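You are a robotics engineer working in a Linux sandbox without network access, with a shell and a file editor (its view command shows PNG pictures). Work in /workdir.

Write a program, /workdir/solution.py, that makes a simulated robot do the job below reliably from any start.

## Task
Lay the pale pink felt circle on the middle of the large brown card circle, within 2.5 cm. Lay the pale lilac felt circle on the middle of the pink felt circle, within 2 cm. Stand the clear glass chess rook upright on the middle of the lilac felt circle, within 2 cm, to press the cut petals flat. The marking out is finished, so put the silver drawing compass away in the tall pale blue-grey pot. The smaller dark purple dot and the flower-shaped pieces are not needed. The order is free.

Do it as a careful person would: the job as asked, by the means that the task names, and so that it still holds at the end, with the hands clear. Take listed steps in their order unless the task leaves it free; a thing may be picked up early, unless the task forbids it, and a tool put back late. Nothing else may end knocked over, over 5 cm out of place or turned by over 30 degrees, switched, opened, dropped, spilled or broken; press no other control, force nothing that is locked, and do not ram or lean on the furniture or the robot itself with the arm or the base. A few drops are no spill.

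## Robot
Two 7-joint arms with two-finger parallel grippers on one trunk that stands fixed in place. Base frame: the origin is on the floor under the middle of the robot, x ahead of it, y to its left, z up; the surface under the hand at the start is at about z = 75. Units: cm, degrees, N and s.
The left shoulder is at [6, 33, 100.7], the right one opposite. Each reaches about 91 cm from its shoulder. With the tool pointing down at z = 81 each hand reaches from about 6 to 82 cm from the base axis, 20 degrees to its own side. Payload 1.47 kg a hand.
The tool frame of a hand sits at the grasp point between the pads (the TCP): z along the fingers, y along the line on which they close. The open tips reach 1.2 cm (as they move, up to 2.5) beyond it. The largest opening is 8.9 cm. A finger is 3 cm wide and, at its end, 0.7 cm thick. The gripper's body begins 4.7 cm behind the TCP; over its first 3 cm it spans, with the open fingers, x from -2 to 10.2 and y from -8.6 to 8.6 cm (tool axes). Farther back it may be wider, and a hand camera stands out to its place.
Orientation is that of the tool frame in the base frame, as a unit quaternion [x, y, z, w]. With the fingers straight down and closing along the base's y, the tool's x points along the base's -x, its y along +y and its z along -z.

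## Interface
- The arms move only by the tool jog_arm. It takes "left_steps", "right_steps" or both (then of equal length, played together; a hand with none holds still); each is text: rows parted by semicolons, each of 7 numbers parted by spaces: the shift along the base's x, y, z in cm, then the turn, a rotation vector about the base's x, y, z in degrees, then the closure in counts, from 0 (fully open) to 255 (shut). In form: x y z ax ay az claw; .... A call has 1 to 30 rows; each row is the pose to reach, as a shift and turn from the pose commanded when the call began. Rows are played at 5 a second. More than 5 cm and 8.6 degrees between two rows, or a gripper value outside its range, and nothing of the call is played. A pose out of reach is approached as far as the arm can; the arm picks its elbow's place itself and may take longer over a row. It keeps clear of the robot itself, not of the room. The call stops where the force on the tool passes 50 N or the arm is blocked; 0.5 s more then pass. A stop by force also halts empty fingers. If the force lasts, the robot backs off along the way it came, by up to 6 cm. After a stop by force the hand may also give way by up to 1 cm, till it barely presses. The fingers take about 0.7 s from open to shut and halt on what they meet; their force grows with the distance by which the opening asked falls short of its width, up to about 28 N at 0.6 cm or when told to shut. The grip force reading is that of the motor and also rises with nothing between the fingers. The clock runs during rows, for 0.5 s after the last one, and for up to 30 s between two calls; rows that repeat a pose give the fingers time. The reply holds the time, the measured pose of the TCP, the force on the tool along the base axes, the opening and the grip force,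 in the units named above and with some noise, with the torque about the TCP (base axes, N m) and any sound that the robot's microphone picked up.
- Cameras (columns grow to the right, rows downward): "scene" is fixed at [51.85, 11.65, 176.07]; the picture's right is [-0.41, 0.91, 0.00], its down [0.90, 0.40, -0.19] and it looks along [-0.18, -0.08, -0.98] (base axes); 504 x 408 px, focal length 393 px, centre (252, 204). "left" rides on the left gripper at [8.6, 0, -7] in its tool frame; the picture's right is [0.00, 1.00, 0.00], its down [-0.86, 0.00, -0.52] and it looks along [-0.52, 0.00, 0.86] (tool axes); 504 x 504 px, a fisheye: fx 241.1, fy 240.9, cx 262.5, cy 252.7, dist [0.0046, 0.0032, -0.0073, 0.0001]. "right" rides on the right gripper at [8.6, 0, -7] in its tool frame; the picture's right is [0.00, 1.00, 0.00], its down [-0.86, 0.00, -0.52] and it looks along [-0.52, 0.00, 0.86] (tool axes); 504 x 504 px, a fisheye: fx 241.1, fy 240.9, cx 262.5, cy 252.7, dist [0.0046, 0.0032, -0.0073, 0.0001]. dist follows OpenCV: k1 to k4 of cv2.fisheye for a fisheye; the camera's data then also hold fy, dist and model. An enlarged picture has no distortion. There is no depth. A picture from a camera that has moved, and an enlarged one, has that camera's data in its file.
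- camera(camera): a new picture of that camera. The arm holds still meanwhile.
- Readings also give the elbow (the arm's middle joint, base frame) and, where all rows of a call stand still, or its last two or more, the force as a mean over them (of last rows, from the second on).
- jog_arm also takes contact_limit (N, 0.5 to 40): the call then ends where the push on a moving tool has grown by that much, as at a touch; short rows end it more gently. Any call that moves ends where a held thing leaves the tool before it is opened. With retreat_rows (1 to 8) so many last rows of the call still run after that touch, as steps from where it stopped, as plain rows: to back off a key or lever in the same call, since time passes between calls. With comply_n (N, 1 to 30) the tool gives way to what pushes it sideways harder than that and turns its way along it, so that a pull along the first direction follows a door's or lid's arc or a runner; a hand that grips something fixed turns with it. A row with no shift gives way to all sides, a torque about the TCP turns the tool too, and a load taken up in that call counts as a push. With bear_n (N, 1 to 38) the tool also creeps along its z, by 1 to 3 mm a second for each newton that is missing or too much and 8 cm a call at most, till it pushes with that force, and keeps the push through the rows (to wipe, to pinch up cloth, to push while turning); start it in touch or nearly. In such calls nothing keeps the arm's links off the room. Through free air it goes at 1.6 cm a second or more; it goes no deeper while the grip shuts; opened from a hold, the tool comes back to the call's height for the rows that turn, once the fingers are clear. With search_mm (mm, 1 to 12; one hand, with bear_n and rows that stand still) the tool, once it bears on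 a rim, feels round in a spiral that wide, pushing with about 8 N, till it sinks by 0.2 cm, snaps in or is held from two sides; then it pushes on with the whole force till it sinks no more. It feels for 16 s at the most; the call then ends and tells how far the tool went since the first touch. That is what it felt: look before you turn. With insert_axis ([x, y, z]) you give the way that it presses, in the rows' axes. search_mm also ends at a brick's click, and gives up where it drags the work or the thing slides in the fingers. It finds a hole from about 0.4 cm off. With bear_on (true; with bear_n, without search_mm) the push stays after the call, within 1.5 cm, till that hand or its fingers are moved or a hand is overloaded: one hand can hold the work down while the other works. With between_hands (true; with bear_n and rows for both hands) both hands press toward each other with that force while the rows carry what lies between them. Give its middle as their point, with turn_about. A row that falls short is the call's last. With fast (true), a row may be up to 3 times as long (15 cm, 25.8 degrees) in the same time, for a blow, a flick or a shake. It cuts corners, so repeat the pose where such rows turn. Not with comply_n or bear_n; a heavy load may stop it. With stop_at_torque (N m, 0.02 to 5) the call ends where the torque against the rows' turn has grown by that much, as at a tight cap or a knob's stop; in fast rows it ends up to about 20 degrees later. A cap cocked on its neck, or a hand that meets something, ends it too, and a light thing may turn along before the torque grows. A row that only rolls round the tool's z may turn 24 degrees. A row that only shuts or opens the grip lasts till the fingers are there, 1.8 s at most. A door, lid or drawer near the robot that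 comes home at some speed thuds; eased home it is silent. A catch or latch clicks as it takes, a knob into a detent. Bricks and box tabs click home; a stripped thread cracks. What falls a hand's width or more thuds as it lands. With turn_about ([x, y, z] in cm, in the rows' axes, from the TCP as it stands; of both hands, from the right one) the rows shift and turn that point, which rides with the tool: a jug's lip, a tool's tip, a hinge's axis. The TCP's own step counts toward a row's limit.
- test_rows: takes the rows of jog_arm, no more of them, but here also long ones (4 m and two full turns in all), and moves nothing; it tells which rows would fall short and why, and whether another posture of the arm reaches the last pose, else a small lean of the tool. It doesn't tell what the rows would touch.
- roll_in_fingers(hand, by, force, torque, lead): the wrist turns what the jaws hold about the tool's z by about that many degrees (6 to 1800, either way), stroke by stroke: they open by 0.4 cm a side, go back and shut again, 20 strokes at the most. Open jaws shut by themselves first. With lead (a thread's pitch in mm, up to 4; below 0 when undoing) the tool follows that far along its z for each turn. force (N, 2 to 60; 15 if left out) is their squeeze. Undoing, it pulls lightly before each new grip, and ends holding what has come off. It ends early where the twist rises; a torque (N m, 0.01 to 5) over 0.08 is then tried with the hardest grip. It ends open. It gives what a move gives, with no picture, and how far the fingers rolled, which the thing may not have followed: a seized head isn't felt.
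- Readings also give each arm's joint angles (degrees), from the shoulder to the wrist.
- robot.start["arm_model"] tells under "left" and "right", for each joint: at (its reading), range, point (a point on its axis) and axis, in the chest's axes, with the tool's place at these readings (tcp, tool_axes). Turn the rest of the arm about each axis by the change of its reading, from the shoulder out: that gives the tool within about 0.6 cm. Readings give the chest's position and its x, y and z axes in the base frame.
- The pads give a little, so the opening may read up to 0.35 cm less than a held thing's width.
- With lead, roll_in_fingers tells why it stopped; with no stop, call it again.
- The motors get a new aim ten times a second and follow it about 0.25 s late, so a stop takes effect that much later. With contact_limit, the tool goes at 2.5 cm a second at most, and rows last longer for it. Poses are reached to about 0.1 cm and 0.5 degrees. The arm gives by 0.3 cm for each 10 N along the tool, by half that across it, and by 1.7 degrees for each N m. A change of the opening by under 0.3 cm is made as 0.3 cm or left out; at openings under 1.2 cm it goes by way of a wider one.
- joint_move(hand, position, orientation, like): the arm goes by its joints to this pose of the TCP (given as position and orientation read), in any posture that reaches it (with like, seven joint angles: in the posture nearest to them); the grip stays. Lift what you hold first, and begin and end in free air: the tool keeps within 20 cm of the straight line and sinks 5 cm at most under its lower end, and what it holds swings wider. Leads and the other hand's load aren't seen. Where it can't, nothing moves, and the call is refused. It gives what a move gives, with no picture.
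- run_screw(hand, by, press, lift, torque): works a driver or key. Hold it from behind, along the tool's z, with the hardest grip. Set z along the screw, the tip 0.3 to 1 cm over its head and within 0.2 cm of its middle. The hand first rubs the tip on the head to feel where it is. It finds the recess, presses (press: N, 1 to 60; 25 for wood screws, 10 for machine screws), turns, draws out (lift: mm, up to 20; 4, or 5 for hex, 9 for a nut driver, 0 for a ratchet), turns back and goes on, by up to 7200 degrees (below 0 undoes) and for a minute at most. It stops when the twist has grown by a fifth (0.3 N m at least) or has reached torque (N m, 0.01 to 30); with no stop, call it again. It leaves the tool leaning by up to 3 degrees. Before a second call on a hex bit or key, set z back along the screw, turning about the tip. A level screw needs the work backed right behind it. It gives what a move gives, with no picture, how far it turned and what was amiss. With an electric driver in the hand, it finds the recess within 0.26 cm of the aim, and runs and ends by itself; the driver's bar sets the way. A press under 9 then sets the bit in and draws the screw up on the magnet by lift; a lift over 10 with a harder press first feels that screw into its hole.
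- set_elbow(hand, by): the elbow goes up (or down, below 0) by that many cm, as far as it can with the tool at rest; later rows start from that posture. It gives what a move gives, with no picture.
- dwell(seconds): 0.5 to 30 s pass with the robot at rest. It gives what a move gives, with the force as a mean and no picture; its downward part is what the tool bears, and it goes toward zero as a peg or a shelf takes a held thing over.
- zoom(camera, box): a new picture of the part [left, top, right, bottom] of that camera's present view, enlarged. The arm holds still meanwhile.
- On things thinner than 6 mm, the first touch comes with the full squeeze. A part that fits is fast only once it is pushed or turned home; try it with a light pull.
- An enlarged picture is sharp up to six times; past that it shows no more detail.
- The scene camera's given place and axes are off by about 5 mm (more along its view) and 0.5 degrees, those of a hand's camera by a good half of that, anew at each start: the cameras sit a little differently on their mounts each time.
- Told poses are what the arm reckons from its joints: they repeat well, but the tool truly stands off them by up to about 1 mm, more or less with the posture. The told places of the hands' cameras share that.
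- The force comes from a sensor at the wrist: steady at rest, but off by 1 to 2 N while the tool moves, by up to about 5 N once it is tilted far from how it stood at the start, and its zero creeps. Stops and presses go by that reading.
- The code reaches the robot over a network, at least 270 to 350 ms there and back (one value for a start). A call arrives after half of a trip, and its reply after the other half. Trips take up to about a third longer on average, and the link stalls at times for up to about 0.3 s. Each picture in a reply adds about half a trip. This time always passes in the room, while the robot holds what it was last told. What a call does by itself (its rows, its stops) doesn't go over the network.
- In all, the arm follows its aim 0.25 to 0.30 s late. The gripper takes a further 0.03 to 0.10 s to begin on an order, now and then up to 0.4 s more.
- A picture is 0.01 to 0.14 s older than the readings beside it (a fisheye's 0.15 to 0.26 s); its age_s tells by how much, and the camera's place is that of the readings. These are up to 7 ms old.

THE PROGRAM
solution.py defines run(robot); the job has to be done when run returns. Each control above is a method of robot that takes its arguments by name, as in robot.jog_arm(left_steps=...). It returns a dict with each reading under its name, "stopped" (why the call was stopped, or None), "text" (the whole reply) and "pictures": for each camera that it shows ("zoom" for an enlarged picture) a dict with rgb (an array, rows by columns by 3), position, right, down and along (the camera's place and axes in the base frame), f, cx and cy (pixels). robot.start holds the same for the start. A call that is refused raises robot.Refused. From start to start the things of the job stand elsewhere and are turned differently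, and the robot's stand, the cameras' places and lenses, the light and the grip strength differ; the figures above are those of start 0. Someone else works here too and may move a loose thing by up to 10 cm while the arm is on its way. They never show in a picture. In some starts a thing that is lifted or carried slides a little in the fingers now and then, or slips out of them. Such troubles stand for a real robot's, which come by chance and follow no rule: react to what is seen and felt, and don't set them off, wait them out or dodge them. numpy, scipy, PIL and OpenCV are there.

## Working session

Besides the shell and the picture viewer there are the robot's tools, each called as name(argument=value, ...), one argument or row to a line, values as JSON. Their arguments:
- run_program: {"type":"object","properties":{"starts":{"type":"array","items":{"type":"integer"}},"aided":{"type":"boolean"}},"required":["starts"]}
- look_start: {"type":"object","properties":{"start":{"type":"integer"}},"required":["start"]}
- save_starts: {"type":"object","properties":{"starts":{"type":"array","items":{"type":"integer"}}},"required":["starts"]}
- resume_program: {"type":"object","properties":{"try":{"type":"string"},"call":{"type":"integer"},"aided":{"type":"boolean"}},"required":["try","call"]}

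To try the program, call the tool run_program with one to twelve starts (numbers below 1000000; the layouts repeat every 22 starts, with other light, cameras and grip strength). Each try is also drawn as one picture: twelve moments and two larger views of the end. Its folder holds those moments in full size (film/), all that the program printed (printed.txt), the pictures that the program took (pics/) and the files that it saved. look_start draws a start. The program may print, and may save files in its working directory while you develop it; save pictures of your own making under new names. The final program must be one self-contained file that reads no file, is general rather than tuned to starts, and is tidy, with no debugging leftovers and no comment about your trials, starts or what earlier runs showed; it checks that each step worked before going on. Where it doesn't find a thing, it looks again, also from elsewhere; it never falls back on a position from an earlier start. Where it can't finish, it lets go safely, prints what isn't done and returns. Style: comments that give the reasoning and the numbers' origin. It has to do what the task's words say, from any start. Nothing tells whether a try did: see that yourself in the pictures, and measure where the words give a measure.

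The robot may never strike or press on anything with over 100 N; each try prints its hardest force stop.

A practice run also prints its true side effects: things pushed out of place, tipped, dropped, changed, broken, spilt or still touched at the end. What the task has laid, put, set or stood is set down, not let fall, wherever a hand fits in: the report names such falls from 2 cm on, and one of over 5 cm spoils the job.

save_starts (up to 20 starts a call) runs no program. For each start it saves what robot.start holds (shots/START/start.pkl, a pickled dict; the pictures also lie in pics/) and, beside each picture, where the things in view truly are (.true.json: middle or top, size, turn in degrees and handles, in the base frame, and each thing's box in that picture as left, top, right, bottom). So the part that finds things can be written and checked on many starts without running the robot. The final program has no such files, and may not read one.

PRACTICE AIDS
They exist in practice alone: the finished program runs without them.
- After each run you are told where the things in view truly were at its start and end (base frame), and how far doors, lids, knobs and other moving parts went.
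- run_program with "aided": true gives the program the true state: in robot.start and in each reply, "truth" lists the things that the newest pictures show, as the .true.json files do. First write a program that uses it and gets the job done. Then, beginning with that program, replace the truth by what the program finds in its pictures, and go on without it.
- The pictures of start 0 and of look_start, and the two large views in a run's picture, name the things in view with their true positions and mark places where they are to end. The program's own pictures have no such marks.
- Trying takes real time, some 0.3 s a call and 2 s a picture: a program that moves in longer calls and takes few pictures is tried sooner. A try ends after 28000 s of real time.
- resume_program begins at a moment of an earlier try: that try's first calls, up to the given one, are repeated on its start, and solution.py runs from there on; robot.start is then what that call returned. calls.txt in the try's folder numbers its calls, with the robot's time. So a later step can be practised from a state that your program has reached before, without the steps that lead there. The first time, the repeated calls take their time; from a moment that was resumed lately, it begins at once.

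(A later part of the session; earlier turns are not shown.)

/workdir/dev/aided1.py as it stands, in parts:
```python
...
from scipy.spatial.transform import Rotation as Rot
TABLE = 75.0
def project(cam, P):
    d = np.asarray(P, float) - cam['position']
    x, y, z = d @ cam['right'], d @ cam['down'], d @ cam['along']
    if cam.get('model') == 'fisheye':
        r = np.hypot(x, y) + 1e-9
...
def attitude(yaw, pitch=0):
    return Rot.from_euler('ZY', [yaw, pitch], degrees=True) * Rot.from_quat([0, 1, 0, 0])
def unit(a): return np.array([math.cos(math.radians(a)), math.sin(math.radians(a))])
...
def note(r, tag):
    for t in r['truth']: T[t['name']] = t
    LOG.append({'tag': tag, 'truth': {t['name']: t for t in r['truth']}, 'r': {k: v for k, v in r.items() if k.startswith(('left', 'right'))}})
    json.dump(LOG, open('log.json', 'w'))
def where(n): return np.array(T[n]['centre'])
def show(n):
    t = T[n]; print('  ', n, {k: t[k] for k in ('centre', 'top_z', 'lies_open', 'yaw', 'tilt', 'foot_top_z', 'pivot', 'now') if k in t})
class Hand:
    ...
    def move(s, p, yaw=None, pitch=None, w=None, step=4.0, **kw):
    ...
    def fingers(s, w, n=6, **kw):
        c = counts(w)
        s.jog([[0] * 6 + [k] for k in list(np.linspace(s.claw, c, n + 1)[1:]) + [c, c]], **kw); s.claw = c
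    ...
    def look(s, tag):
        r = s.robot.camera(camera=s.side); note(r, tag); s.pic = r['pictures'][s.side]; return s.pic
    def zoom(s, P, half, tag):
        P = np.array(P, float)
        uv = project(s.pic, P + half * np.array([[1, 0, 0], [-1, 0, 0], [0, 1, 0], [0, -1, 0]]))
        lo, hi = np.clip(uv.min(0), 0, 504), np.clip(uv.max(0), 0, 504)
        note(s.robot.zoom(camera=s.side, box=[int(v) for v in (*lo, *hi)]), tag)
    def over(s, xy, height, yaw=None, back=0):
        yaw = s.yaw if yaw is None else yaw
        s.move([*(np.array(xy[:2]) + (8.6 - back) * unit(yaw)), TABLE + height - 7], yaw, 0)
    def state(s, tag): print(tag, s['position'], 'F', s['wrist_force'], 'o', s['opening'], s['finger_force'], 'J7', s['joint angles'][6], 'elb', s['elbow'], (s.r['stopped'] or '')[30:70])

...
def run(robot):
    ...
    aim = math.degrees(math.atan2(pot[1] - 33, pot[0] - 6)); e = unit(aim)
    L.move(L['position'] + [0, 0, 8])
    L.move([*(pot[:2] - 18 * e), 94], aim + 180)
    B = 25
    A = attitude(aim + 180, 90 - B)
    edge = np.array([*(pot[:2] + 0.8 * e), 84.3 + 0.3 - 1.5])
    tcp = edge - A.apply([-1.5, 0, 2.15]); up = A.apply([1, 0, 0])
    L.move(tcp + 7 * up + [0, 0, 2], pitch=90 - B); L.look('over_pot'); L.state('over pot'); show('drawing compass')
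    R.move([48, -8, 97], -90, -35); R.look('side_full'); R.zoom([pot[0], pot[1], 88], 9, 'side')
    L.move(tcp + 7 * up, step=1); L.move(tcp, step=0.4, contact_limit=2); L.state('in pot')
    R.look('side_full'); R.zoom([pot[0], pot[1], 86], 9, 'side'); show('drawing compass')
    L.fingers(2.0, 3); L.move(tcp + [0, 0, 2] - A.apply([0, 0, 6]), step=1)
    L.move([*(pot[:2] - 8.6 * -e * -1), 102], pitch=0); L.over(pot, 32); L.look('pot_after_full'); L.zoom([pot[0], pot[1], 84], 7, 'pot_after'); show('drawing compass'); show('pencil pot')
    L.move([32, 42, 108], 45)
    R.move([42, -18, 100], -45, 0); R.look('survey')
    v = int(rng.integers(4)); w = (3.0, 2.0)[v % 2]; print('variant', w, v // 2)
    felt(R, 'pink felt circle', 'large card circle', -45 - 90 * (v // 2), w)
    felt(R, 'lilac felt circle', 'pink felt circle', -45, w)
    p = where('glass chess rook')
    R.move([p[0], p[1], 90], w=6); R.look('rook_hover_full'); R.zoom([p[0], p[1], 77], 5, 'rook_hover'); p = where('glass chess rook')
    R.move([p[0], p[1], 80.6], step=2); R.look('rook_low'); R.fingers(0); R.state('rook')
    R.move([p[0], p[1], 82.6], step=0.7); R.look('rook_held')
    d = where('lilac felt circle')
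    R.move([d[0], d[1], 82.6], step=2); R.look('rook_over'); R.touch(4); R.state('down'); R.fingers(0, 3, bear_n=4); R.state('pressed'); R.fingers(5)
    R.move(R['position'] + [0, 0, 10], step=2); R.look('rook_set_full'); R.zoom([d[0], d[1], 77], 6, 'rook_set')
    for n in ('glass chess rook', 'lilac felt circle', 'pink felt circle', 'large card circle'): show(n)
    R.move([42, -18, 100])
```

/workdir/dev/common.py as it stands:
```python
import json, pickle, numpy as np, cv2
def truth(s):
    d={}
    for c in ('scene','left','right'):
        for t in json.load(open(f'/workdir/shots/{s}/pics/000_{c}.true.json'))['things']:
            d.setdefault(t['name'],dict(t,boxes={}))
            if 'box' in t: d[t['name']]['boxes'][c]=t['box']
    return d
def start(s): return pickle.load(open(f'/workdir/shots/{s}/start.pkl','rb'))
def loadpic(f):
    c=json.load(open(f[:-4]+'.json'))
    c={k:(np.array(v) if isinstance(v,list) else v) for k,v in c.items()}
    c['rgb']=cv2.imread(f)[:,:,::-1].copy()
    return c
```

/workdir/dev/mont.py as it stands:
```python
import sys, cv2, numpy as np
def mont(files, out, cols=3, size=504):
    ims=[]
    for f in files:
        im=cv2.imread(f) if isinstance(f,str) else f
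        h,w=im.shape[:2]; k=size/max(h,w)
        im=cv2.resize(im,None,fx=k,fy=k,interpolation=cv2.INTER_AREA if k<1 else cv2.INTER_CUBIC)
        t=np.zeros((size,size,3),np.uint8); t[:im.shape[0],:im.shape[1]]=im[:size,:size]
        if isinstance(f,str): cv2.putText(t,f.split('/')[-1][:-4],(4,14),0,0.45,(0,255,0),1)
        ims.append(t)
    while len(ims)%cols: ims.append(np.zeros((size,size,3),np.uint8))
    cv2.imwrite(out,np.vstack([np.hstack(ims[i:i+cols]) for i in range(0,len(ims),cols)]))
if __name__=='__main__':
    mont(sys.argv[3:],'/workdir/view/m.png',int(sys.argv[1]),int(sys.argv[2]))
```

run_program(
  starts=[3,8,20],
  aided=true,
)

```text
start 3: the program ran to its end; ended at 196 s after 115 calls; force stops 0; side effects: none; picture: runs/010_start3/film.png
truly, at the start (base frame, cm): pink felt circle middle [40.0, -7.5, 75.1], its own corners [[37.9, -5.4, 75.1], [37.9, -9.6, 75.1], [42.1, -9.6, 75.1], [42.1, -5.4, 75.1]], 100% lying open; large card circle middle [59.0, -6.0, 75.0], its own corners [[53.3, -0.3, 75.0], [53.3, -11.7, 75.0], [64.7, -11.7, 75.0], [64.7, -0.3, 75.0]], 100% lying open; lilac felt circle middle [40.0, -14.5, 75.1], its own corners [[37.9, -12.4, 75.1], [37.9, -16.6, 75.1], [42.1, -16.6, 75.1], [42.1, -12.4, 75.1]], 100% lying open; glass chess rook middle [40.5, 12.1, 77.8], turned 172.0 degrees; drawing compass middle [42.4, 2.0, 75.4], turned -96.0 degrees; pencil pot middle [69.0, 26.0, 79.7], turned -90.0 degrees; glue gun switch middle [40.0, -38.0, 87.6], slid to 0.0 (shut 0.0, open 1.2); cutting mat middle [49.6, 30.6, 75.1], turned -90.0 degrees; lilac felt sheet middle [41.4, 36.4, 75.4], its own corners [[31.8, 47.4, 75.3], [29.7, 25.8, 75.1], [50.6, 23.3, 75.4], [49.8, 49.8, 75.4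]], 100% lying open; coral felt flower middle [38.8, -21.8, 75.1], its own corners [[37.1, -19.5, 75.1], [36.0, -22.7, 75.1], [41.6, -22.7, 75.1], [40.5, -19.5, 75.1]], 100% lying open; small white felt dot middle [46.5, -8.5, 75.1], its own corners [[45.1, -7.1, 75.1], [45.1, -9.9, 75.1], [47.9, -9.9, 75.1], [47.9, -7.1, 75.1]], 100% lying open; small purple felt dot middle [32.0, -21.0, 75.1], its own corners [[30.6, -19.6, 75.1], [30.6, -22.4, 75.1], [33.4, -22.4, 75.1], [33.4, -19.6, 75.1]], 100% lying open; light felt leaf middle [46.5, -17.1, 75.1], its own corners [[45.2, -14.6, 75.1], [45.8, -18.4, 75.1], [47.8, -19.5, 75.1], [47.2, -15.6, 75.1]], 100% lying open; medium card circle middle [55.5, 24.3, 75.3], its own corners [[53.3, 26.5, 75.3], [53.3, 22.2, 75.3], [57.7, 22.2, 75.3], [57.7, 26.5, 75.3]], 100% lying open; glue gun trigger middle [40.0, -36.2, 82.1], slid to -0.0 (shut 0.0, open 1.2); compass leg middle [38.8, 1.3, 75.3], turned to 48.1 degrees (shut 8.0, open 90.0)
truly, at the end (base frame, cm): pink felt circle middle [40.2, -7.7, 75.1], its own corners [[38.0, -5.7, 75.1], [38.2, -9.9, 75.1], [42.5, -9.7, 75.1], [42.2, -5.5, 75.1]], 100% lying open; large card circle middle [58.9, -5.9, 75.0], its own corners [[53.1, -0.2, 75.0], [53.2, -11.7, 75.0], [64.6, -11.6, 75.0], [64.5, -0.1, 75.0]], 100% lying open; lilac felt circle middle [40.0, -7.8, 75.4], its own corners [[37.8, -5.8, 75.9], [38.0, -9.9, 75.2], [42.3, -9.7, 75.2], [41.9, -5.5, 75.2]], 100% lying open; glass chess rook middle [50.1, 13.2, 77.8], turned 174.0 degrees; drawing compass middle [79.8, 25.9, 75.4], turned -30.0 degrees; pencil pot middle [69.2, 26.3, 79.7], turned -89.0 degrees; glue gun switch middle [40.0, -38.0, 87.6], slid to 0.0 (shut 0.0, open 1.2); light felt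 leaf middle [46.5, -17.1, 75.1], its own corners [[45.2, -14.6, 75.1], [45.8, -18.4, 75.1], [47.8, -19.5, 75.1], [47.2, -15.6, 75.1]], 100% lying open; coral felt flower middle [38.8, -21.8, 75.1], its own corners [[37.1, -19.5, 75.1], [36.0, -22.7, 75.1], [41.6, -22.7, 75.1], [40.5, -19.5, 75.1]], 100% lying open; glue gun trigger middle [40.0, -36.2, 82.1], slid to -0.0 (shut 0.0, open 1.2); dark felt leaf middle [51.2, -21.6, 75.1], its own corners [[48.5, -20.2, 75.1], [49.6, -22.3, 75.1], [53.5, -22.8, 75.1], [52.4, -20.7, 75.1]], 100% lying open; small purple felt dot middle [32.0, -21.0, 75.1], its own corners [[30.6, -19.6, 75.1], [30.6, -22.4, 75.1], [33.4, -22.4, 75.1], [33.4, -19.6, 75.1]], 100% lying open; small white felt dot middle [46.5, -8.5, 75.1], its own corners [[45.1, -7.1, 75.1], [45.1, -9.9, 75.1], [47.9, -9.9, 75.1], [47.9, -7.1, 75.1]], 100% lying open; cordless glue gun middle [40.0, -35.9, 81.1], turned -90.0 degrees; pink felt flower middle [33.0, -27.0, 75.1], its own corners [[31.3, -24.7, 75.1], [30.2, -27.9, 75.1], [35.8, -27.9, 75.1], [34.7, -24.7, 75.1]], 100% lying open; glue stick middle [40.0, -44.6, 85.7], slid to 0.0 (shut 0.0, open 6.8)
truly, parts that move: glue gun switch slides from 0 (shut) to 12 (open) mm: 0 at the start, 0 to 0 on the way, 0 at the end; glue gun trigger slides from 0 (shut) to 12 (open) mm: -0 at the start, -0 to -0 on the way, -0 at the end; compass leg turns from 8 (shut) to 90 (open) degrees: 48.1 at the start, 12.9 to 48.1 on the way, 22 at the end; glue stick slides from 0 (shut) to 68 (open) mm: 0 at the start, 0 to 0 on the way, 0 at the end; work light switch turns from -14 (shut) to 14 (open) degrees: 14 at the start, 14 to 14 on the way, 14 at the end
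'centre': [73.3, 26.3, 90.3], 'yaw': -57.0, 'tilt': 79, 'foot_top_z': [84.9, 95.7]}
in pot [71.58 25.85 92.52] F [ 0.6  2.5 -2.1] o 1.2 25.2 J7 -16.3 elb [ 25.5   34.6  123.19] the force on the tool changed by as much
   drawing compass {'centre': [73.8, 26.4, 89.2], 'yaw': -73.0, 'tilt': 85, 'foot_top_z': [83.8, 94.7]}
   drawing compass {'centre': [79.8, 25.9, 75.4], 'yaw': -30.0, 'tilt': 1, 'foot_top_z': [74.8, 75.9]}
   pencil pot {'centre': [69.2, 26.3, 79.7], 'yaw': -89.0, 'tilt': 3, 'foot_top_z': [75.0, 84.3]}
variant 2.0 1
pinched [40.07 -7.52 77.58] F [-0.6 -0.2  3. ] o 0.0 13.2 J7 -5.1 elb [ 15.7  -27.21 128.21] 
over [59.09 -5.99 81.2 ] F [ 0.  -0.2 -0.4] o 0.0 13.2 J7 -14.7 elb [ 25.19 -25.01 122.01] 
down [58.95 -5.95 77.53] F [ 0.1 -0.2  0.6] o 0.0 13.0 J7 -14.4 elb [ 26.38 -24.41 120.58] : the force on the tool changed by as mu
   pink felt circle {'centre': [40.1, -7.6, 75.1], 'top_z': 75.1, 'lies_open': 1.0}
pat [40.17 -7.58 77.62] F [-1.1  0.1  6.4] o 0.2 0.0 J7 -5.4 elb [ 15.91 -27.31 128.22] 
   pink felt circle {'centre': [40.1, -7.6, 75.1], 'top_z': 75.1, 'lies_open': 1.0}
   large card circle {'centre': [58.9, -5.9, 75.0], 'top_z': 75.0, 'lies_open': 1.0}
pinched [ 40.08 -14.45  77.62] F [0.  0.  2.7] o 0.24 14.3 J7 -105.3 elb [ 13.59 -29.1  129.21] 
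over [40.11 -7.53 81.21] F [0.2 0.  0.1] o 0.24 15.2 J7 -97.6 elb [ 13.19 -28.21 129.2 ] 
down [40.16 -7.61 77.77] F [-0.1 -0.1  1.5] o 0.24 14.5 J7 -95.9 elb [ 15.5  -26.99 128.31] : the force on the tool changed by as mu
   lilac felt circle {'centre': [39.9, -7.7, 75.5], 'top_z': 76.3, 'lies_open': 1.0}
pat [39.96 -7.63 77.69] F [-0.3  0.3  4.3] o 0.16 0.1 J7 -95.6 elb [ 15.5  -27.22 128.28] 
   lilac felt circle {'centre': [39.9, -7.8, 75.4], 'top_z': 75.9, 'lies_open': 1.0}
   large card circle {'centre': [58.9, -5.9, 75.0], 'top_z': 75.0, 'lies_open': 1.0}
rook [40.5  12.   80.62] F [-0.1 -0.3  0.2] o 0.0 21.9 J7 -75.9 elb [ 20.3  -19.91 123.3 ] 
down [39.83 -7.79 78.59] F [ 0.3 -0.1  0.5] o 0.0 22.1 J7 -95.3 elb [ 14.99 -27.7  128.59] 
pressed [39.85 -7.77 77.87] F [-0.2  0.3  0.3] o 0.0 21.9 J7 -94.9 elb [ 15.61 -27.5  128.4 ] 
   glass chess rook {'centre': [50.1, 13.2, 77.8], 'yaw': 174.0, 'tilt': 0, 'foot_top_z': [75.3, 80.2]}
   lilac felt circle {'centre': [40.0, -7.8, 75.4], 'top_z': 75.9, 'lies_open': 1.0}
   pink felt circle {'centre': [40.2, -7.7, 75.1], 'top_z': 75.1, 'lies_open': 1.0}
   large card circle {'centre': [58.9, -5.9, 75.0], 'top_z': 75.0, 'lies_open': 1.0}

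start 8: the program ran to its end; ended at 194 s after 114 calls; force stops 0; side effects: none; picture: runs/010_start8/film.png
truly, at the start (base frame, cm): pink felt circle middle [45.0, -12.5, 75.1], its own corners [[42.9, -10.4, 75.1], [42.9, -14.6, 75.1], [47.1, -14.6, 75.1], [47.1, -10.4, 75.1]], 100% lying open; large card circle middle [64.0, -11.0, 75.0], its own corners [[58.3, -5.3, 75.0], [58.3, -16.7, 75.0], [69.7, -16.7, 75.0], [69.7, -5.3, 75.0]], 100% lying open; lilac felt circle middle [45.0, -19.5, 75.1], its own corners [[42.9, -17.4, 75.1], [42.9, -21.6, 75.1], [47.1, -21.6, 75.1], [47.1, -17.4, 75.1]], 100% lying open; glass chess rook middle [46.7, 4.8, 77.8], turned 70.0 degrees; drawing compass middle [52.9, -1.1, 75.4], turned 2.0 degrees; pencil pot middle [74.0, 21.0, 79.7], turned -90.0 degrees; small white felt dot middle [51.5, -13.5, 75.1], its own corners [[50.1, -12.1, 75.1], [50.1, -14.9, 75.1], [52.9, -14.9, 75.1], [52.9, -12.1, 75.1]], 100% lying open; light felt leaf middle [51.5, -22.0, 75.1], its own corners [[50.2, -19.5, 75.1], [50.8, -23.4, 75.1], [52.8, -24.5, 75.1], [52.2, -20.6, 75.1]], 100% lying open; coral felt flower middle [43.8, -26.8, 75.1], its own corners [[42.1, -24.5, 75.1], [41.0, -27.7, 75.1], [46.6, -27.7, 75.1], [45.5, -24.5, 75.1]], 100% lying open; compass leg middle [54.1, -4.6, 75.3], turned to 48.1 degrees (shut 8.0, open 90.0); small purple felt dot middle [37.0, -26.0, 75.1], its own corners [[35.6, -24.6, 75.1], [35.6, -27.4, 75.1], [38.4, -27.4, 75.1], [38.4, -24.6, 75.1]], 100% lying open; glue gun switch middle [45.0, -43.0, 87.6], slid to 0.0 (shut 0.0, open 1.2); dark felt leaf middle [56.2, -26.6, 75.1], its own corners [[53.5, -25.2, 75.1], [54.6, -27.3, 75.1], [58.5, -27.8, 75.1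], [57.4, -25.7, 75.1]], 100% lying open; glue gun trigger middle [45.0, -41.2, 82.1], slid to -0.0 (shut 0.0, open 1.2); pink felt flower middle [38.0, -32.0, 75.1], its own corners [[36.3, -29.7, 75.1], [35.2, -32.9, 75.1], [40.8, -32.9, 75.1], [39.7, -29.7, 75.1]], 100% lying open; cordless glue gun middle [45.0, -40.9, 81.1], turned -90.0 degrees
truly, at the end (base frame, cm): pink felt circle middle [45.3, -12.2, 75.1], its own corners [[43.2, -10.1, 75.1], [43.2, -14.3, 75.1], [47.4, -14.3, 75.1], [47.5, -10.1, 75.1]], 100% lying open; large card circle middle [63.9, -11.1, 75.0], its own corners [[58.1, -5.4, 75.0], [58.2, -16.9, 75.0], [69.7, -16.7, 75.0], [69.5, -5.3, 75.0]], 100% lying open; lilac felt circle middle [44.9, -19.6, 75.1], its own corners [[42.8, -17.5, 75.1], [42.8, -21.8, 75.1], [47.0, -21.8, 75.1], [47.0, -17.5, 75.1]], 100% lying open; glass chess rook middle [45.0, -19.4, 77.6], turned 61.0 degrees; drawing compass middle [76.9, 21.4, 80.7], turned 141.0 degrees; pencil pot middle [74.0, 21.0, 79.7], turned -90.0 degrees; coral felt flower middle [43.8, -26.8, 75.1], its own corners [[42.1, -24.5, 75.1], [41.0, -27.7, 75.1], [46.6, -27.7, 75.1], [45.5, -24.5, 75.1]], 100% lying open; small purple felt dot middle [37.0, -26.0, 75.1], its own corners [[35.6, -24.6, 75.1], [35.6, -27.4, 75.1], [38.4, -27.4, 75.1], [38.4, -24.6, 75.1]], 100% lying open; light felt leaf middle [51.5, -22.0, 75.1], its own corners [[50.2, -19.5, 75.1], [50.8, -23.4, 75.1], [52.8, -24.5, 75.1], [52.2, -20.6, 75.1]], 100% lying open; small white felt dot middle [51.5, -13.5, 75.1], its own corners [[50.1, -12.1, 75.1], [50.1, -14.9, 75.1], [52.9, -14.9, 75.1], [52.9, -12.1, 75.1]], 100% lying open; pink felt flower middle [38.0, -32.0, 75.1], its own corners [[36.3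, -29.7, 75.1], [35.2, -32.9, 75.1], [40.8, -32.9, 75.1], [39.7, -29.7, 75.1]], 100% lying open; glue gun trigger middle [45.0, -41.2, 82.1], slid to -0.0 (shut 0.0, open 1.2); dark felt leaf middle [56.2, -26.6, 75.1], its own corners [[53.5, -25.2, 75.1], [54.6, -27.3, 75.1], [58.5, -27.8, 75.1], [57.4, -25.7, 75.1]], 100% lying open; cordless glue gun middle [45.0, -40.9, 81.1], turned -90.0 degrees; glue stick middle [45.0, -49.6, 85.7], slid to 0.0 (shut 0.0, open 6.8); pink felt sheet middle [47.2, 42.8, 75.4], its own corners [[35.7, 51.0, 75.1], [34.6, 37.8, 75.1], [54.0, 30.4, 75.5], [57.0, 57.1, 75.2]], 100% lying open
truly, parts that move: compass leg turns from 8 (shut) to 90 (open) degrees: 48.1 at the start, 12.7 to 48.1 on the way, 12.7 at the end; glue gun switch slides from 0 (shut) to 12 (open) mm: 0 at the start, 0 to 0 on the way, 0 at the end; glue gun trigger slides from 0 (shut) to 12 (open) mm: -0 at the start, -0 to -0 on the way, -0 at the end; glue stick slides from 0 (shut) to 68 (open) mm: 0 at the start, 0 to 0 on the way, 0 at the end; work light switch turns from -14 (shut) to 14 (open) degrees: 14 at the start, 14 to 14 on the way, 14 at the end
': 66, 'foot_top_z': [85.4, 95.7]}
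in pot [73.51 21.1  85.37] F [-0.3 -0.1  0.1] o 1.2 27.9 J7 -22.5 elb [ 30.5   34.42 117.51] 
   drawing compass {'centre': [74.7, 21.8, 82.2], 'yaw': -42.0, 'tilt': 69, 'foot_top_z': [77.0, 87.4]}
   drawing compass {'centre': [76.9, 21.4, 80.7], 'yaw': 141.0, 'tilt': 93, 'foot_top_z': [75.4, 86.1]}
   pencil pot {'centre': [74.0, 21.0, 79.7], 'yaw': -90.0, 'tilt': 3, 'foot_top_z': [75.0, 84.3]}
variant 2.0 0
pinched [ 44.95 -12.52  77.64] F [-0.5 -0.2  2.7] o 0.0 22.8 J7 -112.1 elb [ 16.02 -25.81 127.79] 
over [ 64.03 -10.9   81.15] F [-0.1  0.1  0. ] o 0.0 22.8 J7 -120.1 elb [ 26.1  -22.39 119.91] 
down [ 64.07 -11.08  77.62] F [-0.4  0.   0.5] o 0.0 22.6 J7 -120.4 elb [ 27.09 -22.1  118.61] : the force on the tool changed by as mu
   pink felt circle {'centre': [45.3, -12.2, 75.1], 'top_z': 75.1, 'lies_open': 1.0}
pat [ 45.42 -12.17  77.67] F [-0.3  0.4  3.9] o 0.15 0.1 J7 -110.9 elb [ 16.51 -25.69 127.6 ] 
   pink felt circle {'centre': [45.3, -12.2, 75.1], 'top_z': 75.1, 'lies_open': 1.0}
   large card circle {'centre': [63.9, -11.1, 75.0], 'top_z': 75.0, 'lies_open': 1.0}
pinched [ 45.11 -19.56  77.65] F [-0.5 -0.2  2.9] o 0.0 22.8 J7 -119.5 elb [ 15.4  -28.4  128.59] 
over [ 45.36 -12.17  81.19] F [-0.1 -0.1  0. ] o 0.0 23.2 J7 -108.7 elb [ 14.61 -27.51 128.69] 
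down [ 45.3  -12.2   77.67] F [-0.4 -0.1  1. ] o 0.0 22.9 J7 -110.5 elb [ 16.59 -26.19 127.71] : the force on the tool changed by as mu
   lilac felt circle {'centre': [44.9, -19.6, 75.1], 'top_z': 75.1, 'lies_open': 1.0}
pat [ 44.99 -19.59  77.67] F [ 0.  -0.8  4.1] o 0.12 0.0 J7 -119.0 elb [ 15.4  -28.71 128.59] 
   lilac felt circle {'centre': [44.9, -19.6, 75.1], 'top_z': 75.1, 'lies_open': 1.0}
   large card circle {'centre': [63.9, -11.1, 75.0], 'top_z': 75.0, 'lies_open': 1.0}
rook [46.74  4.7  80.64] F [-0.1 -0.1  0.1] o 2.08 23.7 J7 -91.9 elb [ 19.3  -20.5  124.19] 
down [ 45.03 -19.57  80.46] F [-0.4  0.   0.7] o 2.05 23.2 J7 -117.3 elb [ 13.7 -30.  129.3] : the force on the tool changed by as mu
pressed [ 45.05 -19.6   80.44] F [0.1 0.6 3.3] o 2.05 22.9 J7 -117.4 elb [ 13.6  -30.01 129.28] 
   glass chess rook {'centre': [45.0, -19.4, 77.6], 'yaw': 61.0, 'tilt': 0, 'foot_top_z': [75.1, 80.1]}
   lilac felt circle {'centre': [44.9, -19.6, 75.1], 'top_z': 75.1, 'lies_open': 1.0}
   pink felt circle {'centre': [45.3, -12.2, 75.1], 'top_z': 75.1, 'lies_open': 1.0}
   large card circle {'centre': [63.9, -11.1, 75.0], 'top_z': 75.0, 'lies_open': 1.0}

start 20: the program ran to its end; ended at 210 s after 117 calls; force stops 0; side effects: none; picture: runs/010_start20/film.png
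truly, at the start (base frame, cm): pink felt circle middle [40.0, -17.5, 75.1], its own corners [[37.9, -15.4, 75.1], [37.9, -19.6, 75.1], [42.1, -19.6, 75.1], [42.1, -15.4, 75.1]], 100% lying open; large card circle middle [59.0, -16.0, 75.0], its own corners [[53.3, -10.3, 75.0], [53.3, -21.7, 75.0], [64.7, -21.7, 75.0], [64.7, -10.3, 75.0]], 100% lying open; lilac felt circle middle [40.0, -24.5, 75.1], its own corners [[37.9, -22.4, 75.1], [37.9, -26.6, 75.1], [42.1, -26.6, 75.1], [42.1, -22.4, 75.1]], 100% lying open; glass chess rook middle [37.0, 7.0, 77.8], turned -100.0 degrees; drawing compass middle [33.4, -22.7, 75.4], turned 87.0 degrees; pencil pot middle [69.0, 16.0, 79.7], turned -90.0 degrees; compass leg middle [36.9, -21.8, 75.4], turned to 48.1 degrees (shut 8.0, open 90.0); small white felt dot middle [46.5, -18.5, 75.1], its own corners [[45.1, -17.1, 75.1], [45.1, -19.9, 75.1], [47.9, -19.9, 75.1], [47.9, -17.1, 75.1]], 100% lying open; light felt leaf middle [46.5, -27.1, 75.1], its own corners [[45.2, -24.6, 75.1], [45.8, -28.4, 75.1], [47.8, -29.5, 75.1], [47.2, -25.6, 75.1]], 100% lying open; coral felt flower middle [38.8, -31.8, 75.1], its own corners [[37.1, -29.5, 75.1], [36.0, -32.7, 75.1], [41.6, -32.7, 75.1], [40.5, -29.5, 75.1]], 100% lying open; glue gun switch middle [40.0, -48.0, 87.6], slid to 0.0 (shut 0.0, open 1.2); small purple felt dot middle [32.0, -31.0, 75.1], its own corners [[30.6, -29.6, 75.1], [30.6, -32.4, 75.1], [33.4, -32.4, 75.1], [33.4, -29.6, 75.1]], 100% lying open; dark felt leaf middle [51.2, -31.6, 75.1], its own corners [[48.5, -30.2, 75.1], [49.6, -32.3, 75.1], [53.5, -32.8, 75.1], [52.4, -30.7, 75.1]], 100% lying open; glue gun trigger middle [40.0, -46.2, 82.1], slid to -0.0 (shut 0.0, open 1.2); pink felt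 flower middle [33.0, -37.0, 75.1], its own corners [[31.3, -34.7, 75.1], [30.2, -37.9, 75.1], [35.8, -37.9, 75.1], [34.7, -34.7, 75.1]], 100% lying open; cordless glue gun middle [40.0, -45.9, 81.1], turned -90.0 degrees
truly, at the end (base frame, cm): pink felt circle middle [58.3, -16.2, 75.3], its own corners [[56.3, -14.1, 75.2], [56.2, -18.3, 75.5], [60.4, -18.3, 75.2], [60.5, -14.1, 75.5]], 100% lying open; large card circle middle [58.7, -16.1, 75.0], its own corners [[53.0, -10.4, 75.0], [53.0, -21.8, 75.0], [64.5, -21.9, 75.0], [64.5, -10.4, 75.0]], 100% lying open; lilac felt circle middle [58.0, -16.1, 75.8], its own corners [[55.9, -14.0, 76.0], [56.1, -18.1, 75.9], [60.2, -18.1, 76.6], [60.0, -14.1, 75.7]], 100% lying open; glass chess rook middle [45.2, 4.0, 77.8], turned -99.0 degrees; drawing compass middle [71.6, 16.1, 80.7], turned -86.0 degrees; pencil pot middle [69.0, 16.0, 79.7], turned -90.0 degrees; small white felt dot middle [46.5, -18.5, 75.1], its own corners [[45.1, -17.1, 75.1], [45.1, -19.9, 75.1], [47.9, -19.9, 75.1], [47.9, -17.1, 75.1]], 100% lying open; light felt leaf middle [46.5, -27.1, 75.1], its own corners [[45.2, -24.6, 75.1], [45.8, -28.4, 75.1], [47.8, -29.5, 75.1], [47.2, -25.6, 75.1]], 100% lying open; coral felt flower middle [38.8, -31.8, 75.1], its own corners [[37.1, -29.5, 75.1], [36.0, -32.7, 75.1], [41.6, -32.7, 75.1], [40.5, -29.5, 75.1]], 100% lying open; dark felt leaf middle [51.2, -31.6, 75.1], its own corners [[48.5, -30.2, 75.1], [49.6, -32.3, 75.1], [53.5, -32.8, 75.1], [52.4, -30.7, 75.1]], 100% lying open; small purple felt dot middle [32.0, -31.0, 75.1], its own corners [[30.6, -29.6, 75.1], [30.6, -32.4, 75.1], [33.4, -32.4, 75.1], [33.4, -29.6, 75.1]], 100% lying open; glue gun switch middle [40.0, -48.0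, 87.6], slid to 0.0 (shut 0.0, open 1.2); pink felt flower middle [33.0, -37.0, 75.1], its own corners [[31.3, -34.7, 75.1], [30.2, -37.9, 75.1], [35.8, -37.9, 75.1], [34.7, -34.7, 75.1]], 100% lying open; pink felt sheet middle [42.2, 37.8, 75.4], its own corners [[30.8, 46.0, 75.1], [29.6, 32.8, 75.1], [49.0, 25.4, 75.5], [52.0, 52.1, 75.2]], 100% lying open; cordless glue gun middle [40.0, -45.9, 81.1], turned -90.0 degrees; lilac felt sheet middle [41.4, 26.4, 75.4], its own corners [[31.8, 37.4, 75.3], [29.7, 15.8, 75.1], [50.6, 13.3, 75.4], [49.8, 39.8, 75.4]], 100% lying open
truly, parts that move: compass leg turns from 8 (shut) to 90 (open) degrees: 48.1 at the start, 13.4 to 48.1 on the way, 13.4 at the end; glue gun switch slides from 0 (shut) to 12 (open) mm: 0 at the start, 0 to 0 on the way, 0 at the end; glue gun trigger slides from 0 (shut) to 12 (open) mm: -0 at the start, -0 to -0 on the way, -0 at the end; glue stick slides from 0 (shut) to 68 (open) mm: 0 at the start, 0 to 0 on the way, 0 at the end
ss {'centre': [72.5, 16.1, 90.5], 'yaw': -45.0, 'tilt': 66, 'foot_top_z': [85.4, 95.6]}
in pot [68.48 16.1  85.34] F [-0.1  0.  -0.9] o 1.24 22.5 J7 5.9 elb [ 27.61  25.59 119.8 ] 
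   drawing compass {'centre': [69.6, 16.8, 82.1], 'yaw': -45.0, 'tilt': 66, 'foot_top_z': [77.0, 87.3]}
   drawing compass {'centre': [71.6, 16.1, 80.7], 'yaw': -86.0, 'tilt': 80, 'foot_top_z': [75.4, 86.0]}
   pencil pot {'centre': [69.0, 16.0, 79.7], 'yaw': -90.0, 'tilt': 3, 'foot_top_z': [75.0, 84.3]}
variant 3.0 1
pinched [ 40.02 -17.5   77.59] F [0.  0.4 2.9] o 0.28 22.3 J7 -22.9 elb [ 12.6  -29.3  129.51] 
over [ 59.02 -16.02  81.15] F [ 0.3  0.4 -0.2] o 0.28 22.9 J7 -32.3 elb [ 22.5 -25.  124.1] 
down [ 58.98 -16.01  77.64] F [0.1 0.3 1.1] o 0.28 22.9 J7 -33.5 elb [ 23.9  -24.49 122.9 ] : the force on the tool changed by as mu
   pink felt circle {'centre': [58.8, -16.0, 75.4], 'top_z': 75.9, 'lies_open': 1.0}
pat [ 58.92 -15.99  77.6 ] F [-0.8 -0.3  4.8] o 0.19 0.0 J7 -32.7 elb [ 24.   -24.79 122.9 ] 
   pink felt circle {'centre': [58.6, -16.1, 75.3], 'top_z': 75.7, 'lies_open': 1.0}
   large card circle {'centre': [58.9, -16.0, 75.0], 'top_z': 75.0, 'lies_open': 1.0}
pinched [ 40.13 -24.53  77.56] F [0.  0.4 2.6] o 0.28 23.4 J7 -121.5 elb [ 11.61 -31.49 129.89] 
over [ 58.67 -16.09  81.22] F [ 0.   0.3 -0.1] o 0.28 23.0 J7 -119.2 elb [ 22.7  -26.29 124.39] 
down [ 58.58 -16.09  77.79] F [0.1 0.4 1.1] o 0.28 22.9 J7 -121.0 elb [ 23.9  -25.48 123.2 ]  the force on the tool changed by as muc
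   lilac felt circle {'centre': [58.5, -16.0, 76.2], 'top_z': 77.1, 'lies_open': 0.87}
pat [ 58.59 -16.01  77.7 ] F [-0.6  0.4  4.8] o 0.19 0.0 J7 -120.9 elb [ 23.99 -25.49 123.22] 
   lilac felt circle {'centre': [58.2, -16.0, 75.8], 'top_z': 76.6, 'lies_open': 0.99}
   large card circle {'centre': [58.8, -16.1, 75.0], 'top_z': 75.0, 'lies_open': 1.0}
rook [36.99  7.07 80.63] F [ 0.2  0.5 -0.2] o 0.0 18.2 J7 -81.9 elb [ 15.61 -21.5  126.41] 
down [ 58.28 -16.12  78.61] F [ 0.1  0.4 -0.2] o 0.0 17.7 J7 -119.8 elb [ 23.62 -26.21 123.71] 
pressed [ 58.27 -16.12  77.71] F [0.  0.3 0.2] o 0.0 18.7 J7 -119.8 elb [ 24.01 -26.09 123.4 ] 
   glass chess rook {'centre': [45.2, 4.0, 77.8], 'yaw': -99.0, 'tilt': 0, 'foot_top_z': [75.3, 80.2]}
   lilac felt circle {'centre': [58.0, -16.1, 75.8], 'top_z': 76.6, 'lies_open': 1.0}
   pink felt circle {'centre': [58.3, -16.2, 75.3], 'top_z': 75.5, 'lies_open': 1.0}
   large card circle {'centre': [58.7, -16.1, 75.0], 'top_z': 75.0, 'lies_open': 1.0}
```

```bash
cd /workdir; cat >> dev/common.py <<'E'
import glob
def tagged(run):
    """[(tag, picture path, entry)] of a run that wrote log.json"""
    log=json.load(open(f'/workdir/runs/{run}/log.json'))
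    fs=sorted(f for f in glob.glob(f'/workdir/runs/{run}/pics/*.png') if not f.split('/')[-1].startswith('000'))
    return [(e['tag'],f,e) for e,f in zip(log[1:],fs)]
E
cd dev; python3 - <<'E'
from common import *
from mont import mont
for run in ('010_start3','010_start20'):
    last={}
    for tag,f,e in tagged(run):
        for n in ('glass chess rook','drawing compass'):
            t=e['truth'].get(n)
            if t and last.get(n)!=(t['centre'],t['tilt']):
                last[n]=(t['centre'],t['tilt']); print(run,tag,f[-13:],n,t['centre'],t['yaw'],t['tilt'])
L=tagged('010_start3')
sel=[f for tag,f,e in L if tag in('compass_low','compass_held','over_pot','side','pot','rook_hover','rook_low')]
mont(sel,'../view/m.png',4,380)
E
head -12 ../runs/010_start3/printed.txt
```

```text
010_start3 park /002_left.png glass chess rook [40.5, 12.1, 77.8] 172.0 0
010_start3 park /002_left.png drawing compass [42.4, 2.0, 75.4] -96.0 1
010_start3 compass_held /036_left.png drawing compass [41.3, 2.0, 78.4] -81.0 1
010_start3 over_pot /041_left.png drawing compass [73.3, 26.3, 90.3] -57.0 79
010_start3 side_full 048_right.png drawing compass [73.8, 26.4, 89.2] -73.0 85
010_start3 pot_after_full /056_left.png drawing compass [79.8, 25.9, 75.4] -30.0 1
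010_start3 rook_low 124_right.png glass chess rook [50.1, 13.2, 77.8] 174.0 0
010_start20 park /002_left.png glass chess rook [37.0, 7.0, 77.8] -100.0 0
010_start20 park /002_left.png drawing compass [33.4, -22.7, 75.4] 87.0 1
010_start20 compass_held /039_left.png drawing compass [34.6, -22.5, 78.3] 108.0 3
010_start20 over_pot /046_left.png drawing compass [72.5, 16.1, 90.5] -45.0 66
010_start20 side_full 048_right.png drawing compass [72.5, 16.0, 90.5] -45.0 66
010_start20 side_full 053_right.png drawing compass [69.6, 16.8, 82.1] -45.0 66
010_start20 pot_after_full /061_left.png drawing compass [71.6, 16.1, 80.7] -86.0 80
010_start20 rook_low 129_right.png glass chess rook [45.2, 4.0, 77.8] -99.0 0
park [ 32.01  42.05 107.99] F [0.3 0.1 0. ] o 8.88 0.0 J7 -112.4 elb [ -6.31  53.21 118.8 ] 
park [ 32.06 -38.02 108.04] F [0.4 0.3 0.2] o 8.88 0.0 J7 -121.9 elb [ -8.79 -45.   123.49] 
pot [60.9  28.84 99.98] F [ 0.1 -0.2 -0.3] o 8.88 0.0 J7 -29.6 elb [ 18.58  24.59 126.3 ] 
rel 156.87857008436592
touch [41.47 -0.8  77.37] F [ 0.1  0.1 -0.3] o 4.56 0.1 J7 -40.0 elb [ 12.61  17.21 125.09]  the force on the tool changed by as muc
grip [41.39 -0.75 77.61] F [ 0.2 -0.2 -0.4] o 1.28 26.9 J7 -40.2 elb [ 12.4   17.5  125.32] 
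   drawing compass {'centre': [41.3, 2.0, 78.4], 'yaw': -81.0, 'tilt': 1, 'foot_top_z': [77.8, 78.9]}
over pot [71.47 25.67 93.69] F [ 0.8  2.1 -1.7] o 1.2 24.6 J7 -16.3 elb [ 24.41  34.4  124.12] 
   drawing compass {'centre': [73.3, 26.3, 90.3], 'yaw': -57.0, 'tilt': 79, 'foot_top_z': [84.9, 95.7]}
in pot [71.58 25.85 92.52] F [ 0.6  2.5 -2.1] o 1.2 25.2 J7 -16.3 elb [ 25.5   34.6  123.19] the force on the tool changed by as much
   drawing compass {'centre': [73.8, 26.4, 89.2], 'yaw': -73.0, 'tilt': 85, 'foot_top_z': [83.8, 94.7]}
   drawing compass {'centre': [79.8, 25.9, 75.4], 'yaw': -30.0, 'tilt': 1, 'foot_top_z': [74.8, 75.9]}
```

View /workdir/view/m.png

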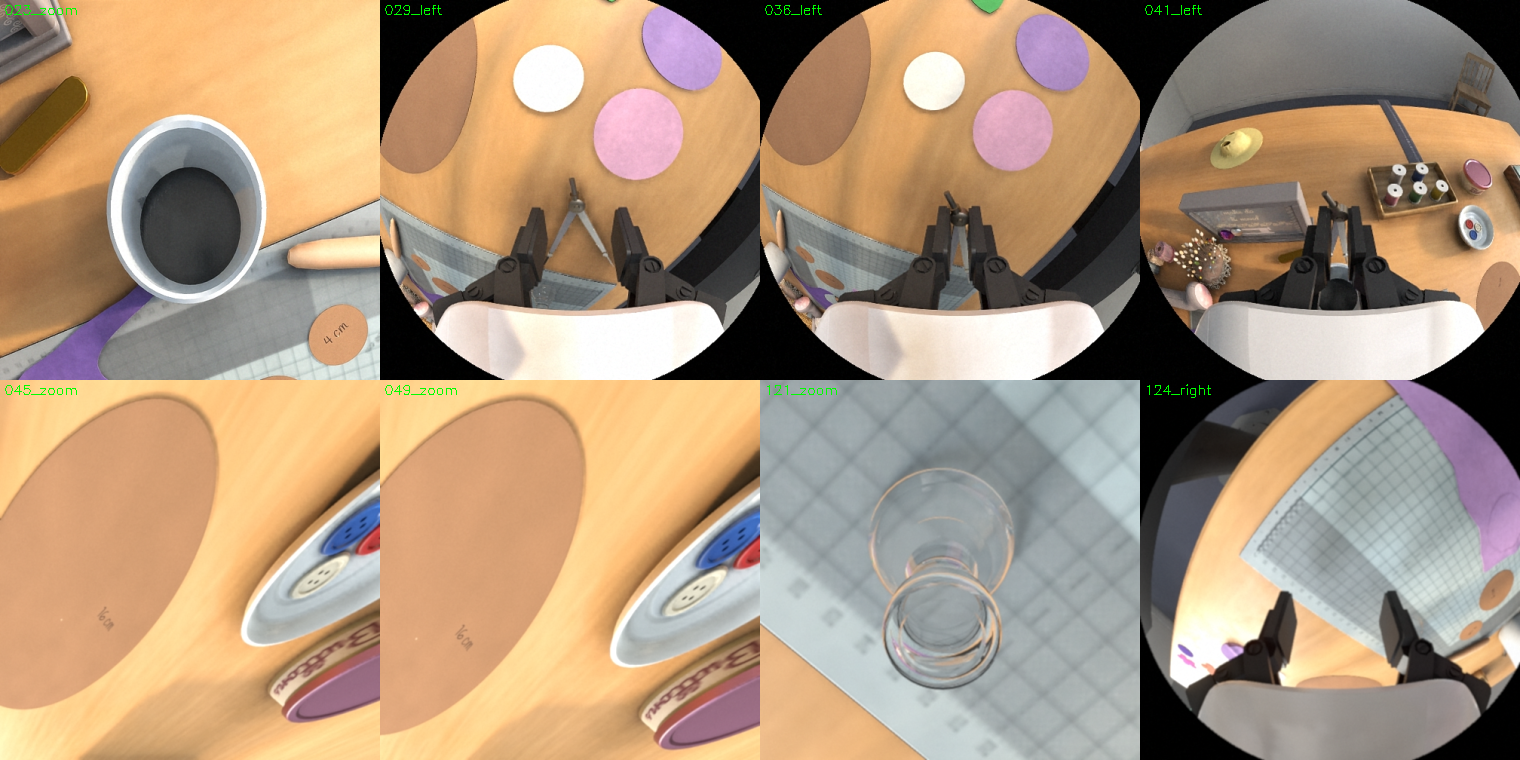

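```bash
cd /workdir; python3 - <<'E'
s=open('dev/aided1.py').read()
s=s.replace("TABLE = 75.0\n","TABLE = 75.0\n_out = open('out.txt', 'w')\nimport builtins\ndef print(*a): builtins.print(*a, file=_out, flush=True)\n")
s=s.replace("""    R.move([48, -8, 97], -90, -35); R.look('side_full'); R.zoom([pot[0], pot[1], 88], 9, 'side')
""","""    C = np.array([*(pot[:2] - 26 * unit(aim + 62)), 102]); yw = min(aim + 62, math.degrees(math.atan2(C[1] + 33, C[0] - 6)) - 15)
    R.move([42, -15, 104], -20); R.move(C - attitude(yw, -30).apply([8.6, 0, -7]), yw, -30); R.state('side'); R.look('side_full'); R.zoom3([pot[0] + 2, pot[1], 88.5], 7.5, 'side')
""")
s=s.replace("R.look('side_full'); R.zoom([pot[0], pot[1], 86], 9, 'side'); show('drawing compass')","R.look('side_in_full'); R.zoom3([pot[0] + 2, pot[1], 88.5], 7.5, 'side_in'); show('drawing compass')")
s=s.replace("    L.move([*(pot[:2] - 8.6 * -e * -1), 102], pitch=0)","    R.move([42, -18, 104], -45, 0); L.move([*(pot[:2] - 8.6 * e), 102], pitch=0)")
s=s.replace("    def over(s,","""    def zoom3(s, P, half, tag):
        uv = project(s.pic, np.array(P, float) + half * np.vstack([np.eye(3), -np.eye(3)]))
        lo, hi = np.clip(uv.min(0), 0, 504), np.clip(uv.max(0), 0, 504)
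        note(s.robot.zoom(camera=s.side, box=[int(v) for v in (*lo, *hi)]), tag)
    def over(s,""")
s=s.replace("v = int(rng.integers(4)); w = (3.0, 2.0)[v % 2]; print('variant', w, v // 2)","w = (3.0, 2.6)[int(rng.integers(2))]; print('variant', w)").replace("-45 - 90 * (v // 2)","-45")
a=s.index("    p = where('glass chess rook')\n    R.move([p[0], p[1], 90]"); b=s.index("    R.move([p[0], p[1], 82.6], step=0.7)")
s=s[:a]+"""    for k in range(3):
        p = where('glass chess rook')
        R.move([p[0], p[1], 90], w=6); R.look('rook_hover_full'); R.zoom([p[0], p[1], 77], 5, 'rook_hover'); p = where('glass chess rook')
        R.move([p[0], p[1], 84], step=2); R.look('rook_mid_full'); R.zoom([p[0], p[1], 77], 4, 'rook_mid')
        if np.linalg.norm(where('glass chess rook') - p) > 0.5: print('MOVED mid'); R.move([p[0], p[1], 90]); continue
        R.move([p[0], p[1], 80.6], step=2); R.look('rook_low'); R.fingers(0); R.state('rook')
        if R['opening'] > 1: break
        R.fingers(6); R.move([p[0], p[1], 90])
"""+s[b:]
s=s.replace("    R.move([42, -18, 100])\n","    R.move([42, -18, 100])\n    if robot.start['left_position'][0] == 39.62:\n        L.move([45, 25, 110], 90, 60); L.look('room'); note(robot.camera(camera='scene'), 'scene')\n")
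open('dev/aided1.py','w').write(s)
E
cp dev/aided1.py solution.py
```

```text
(no output)
```

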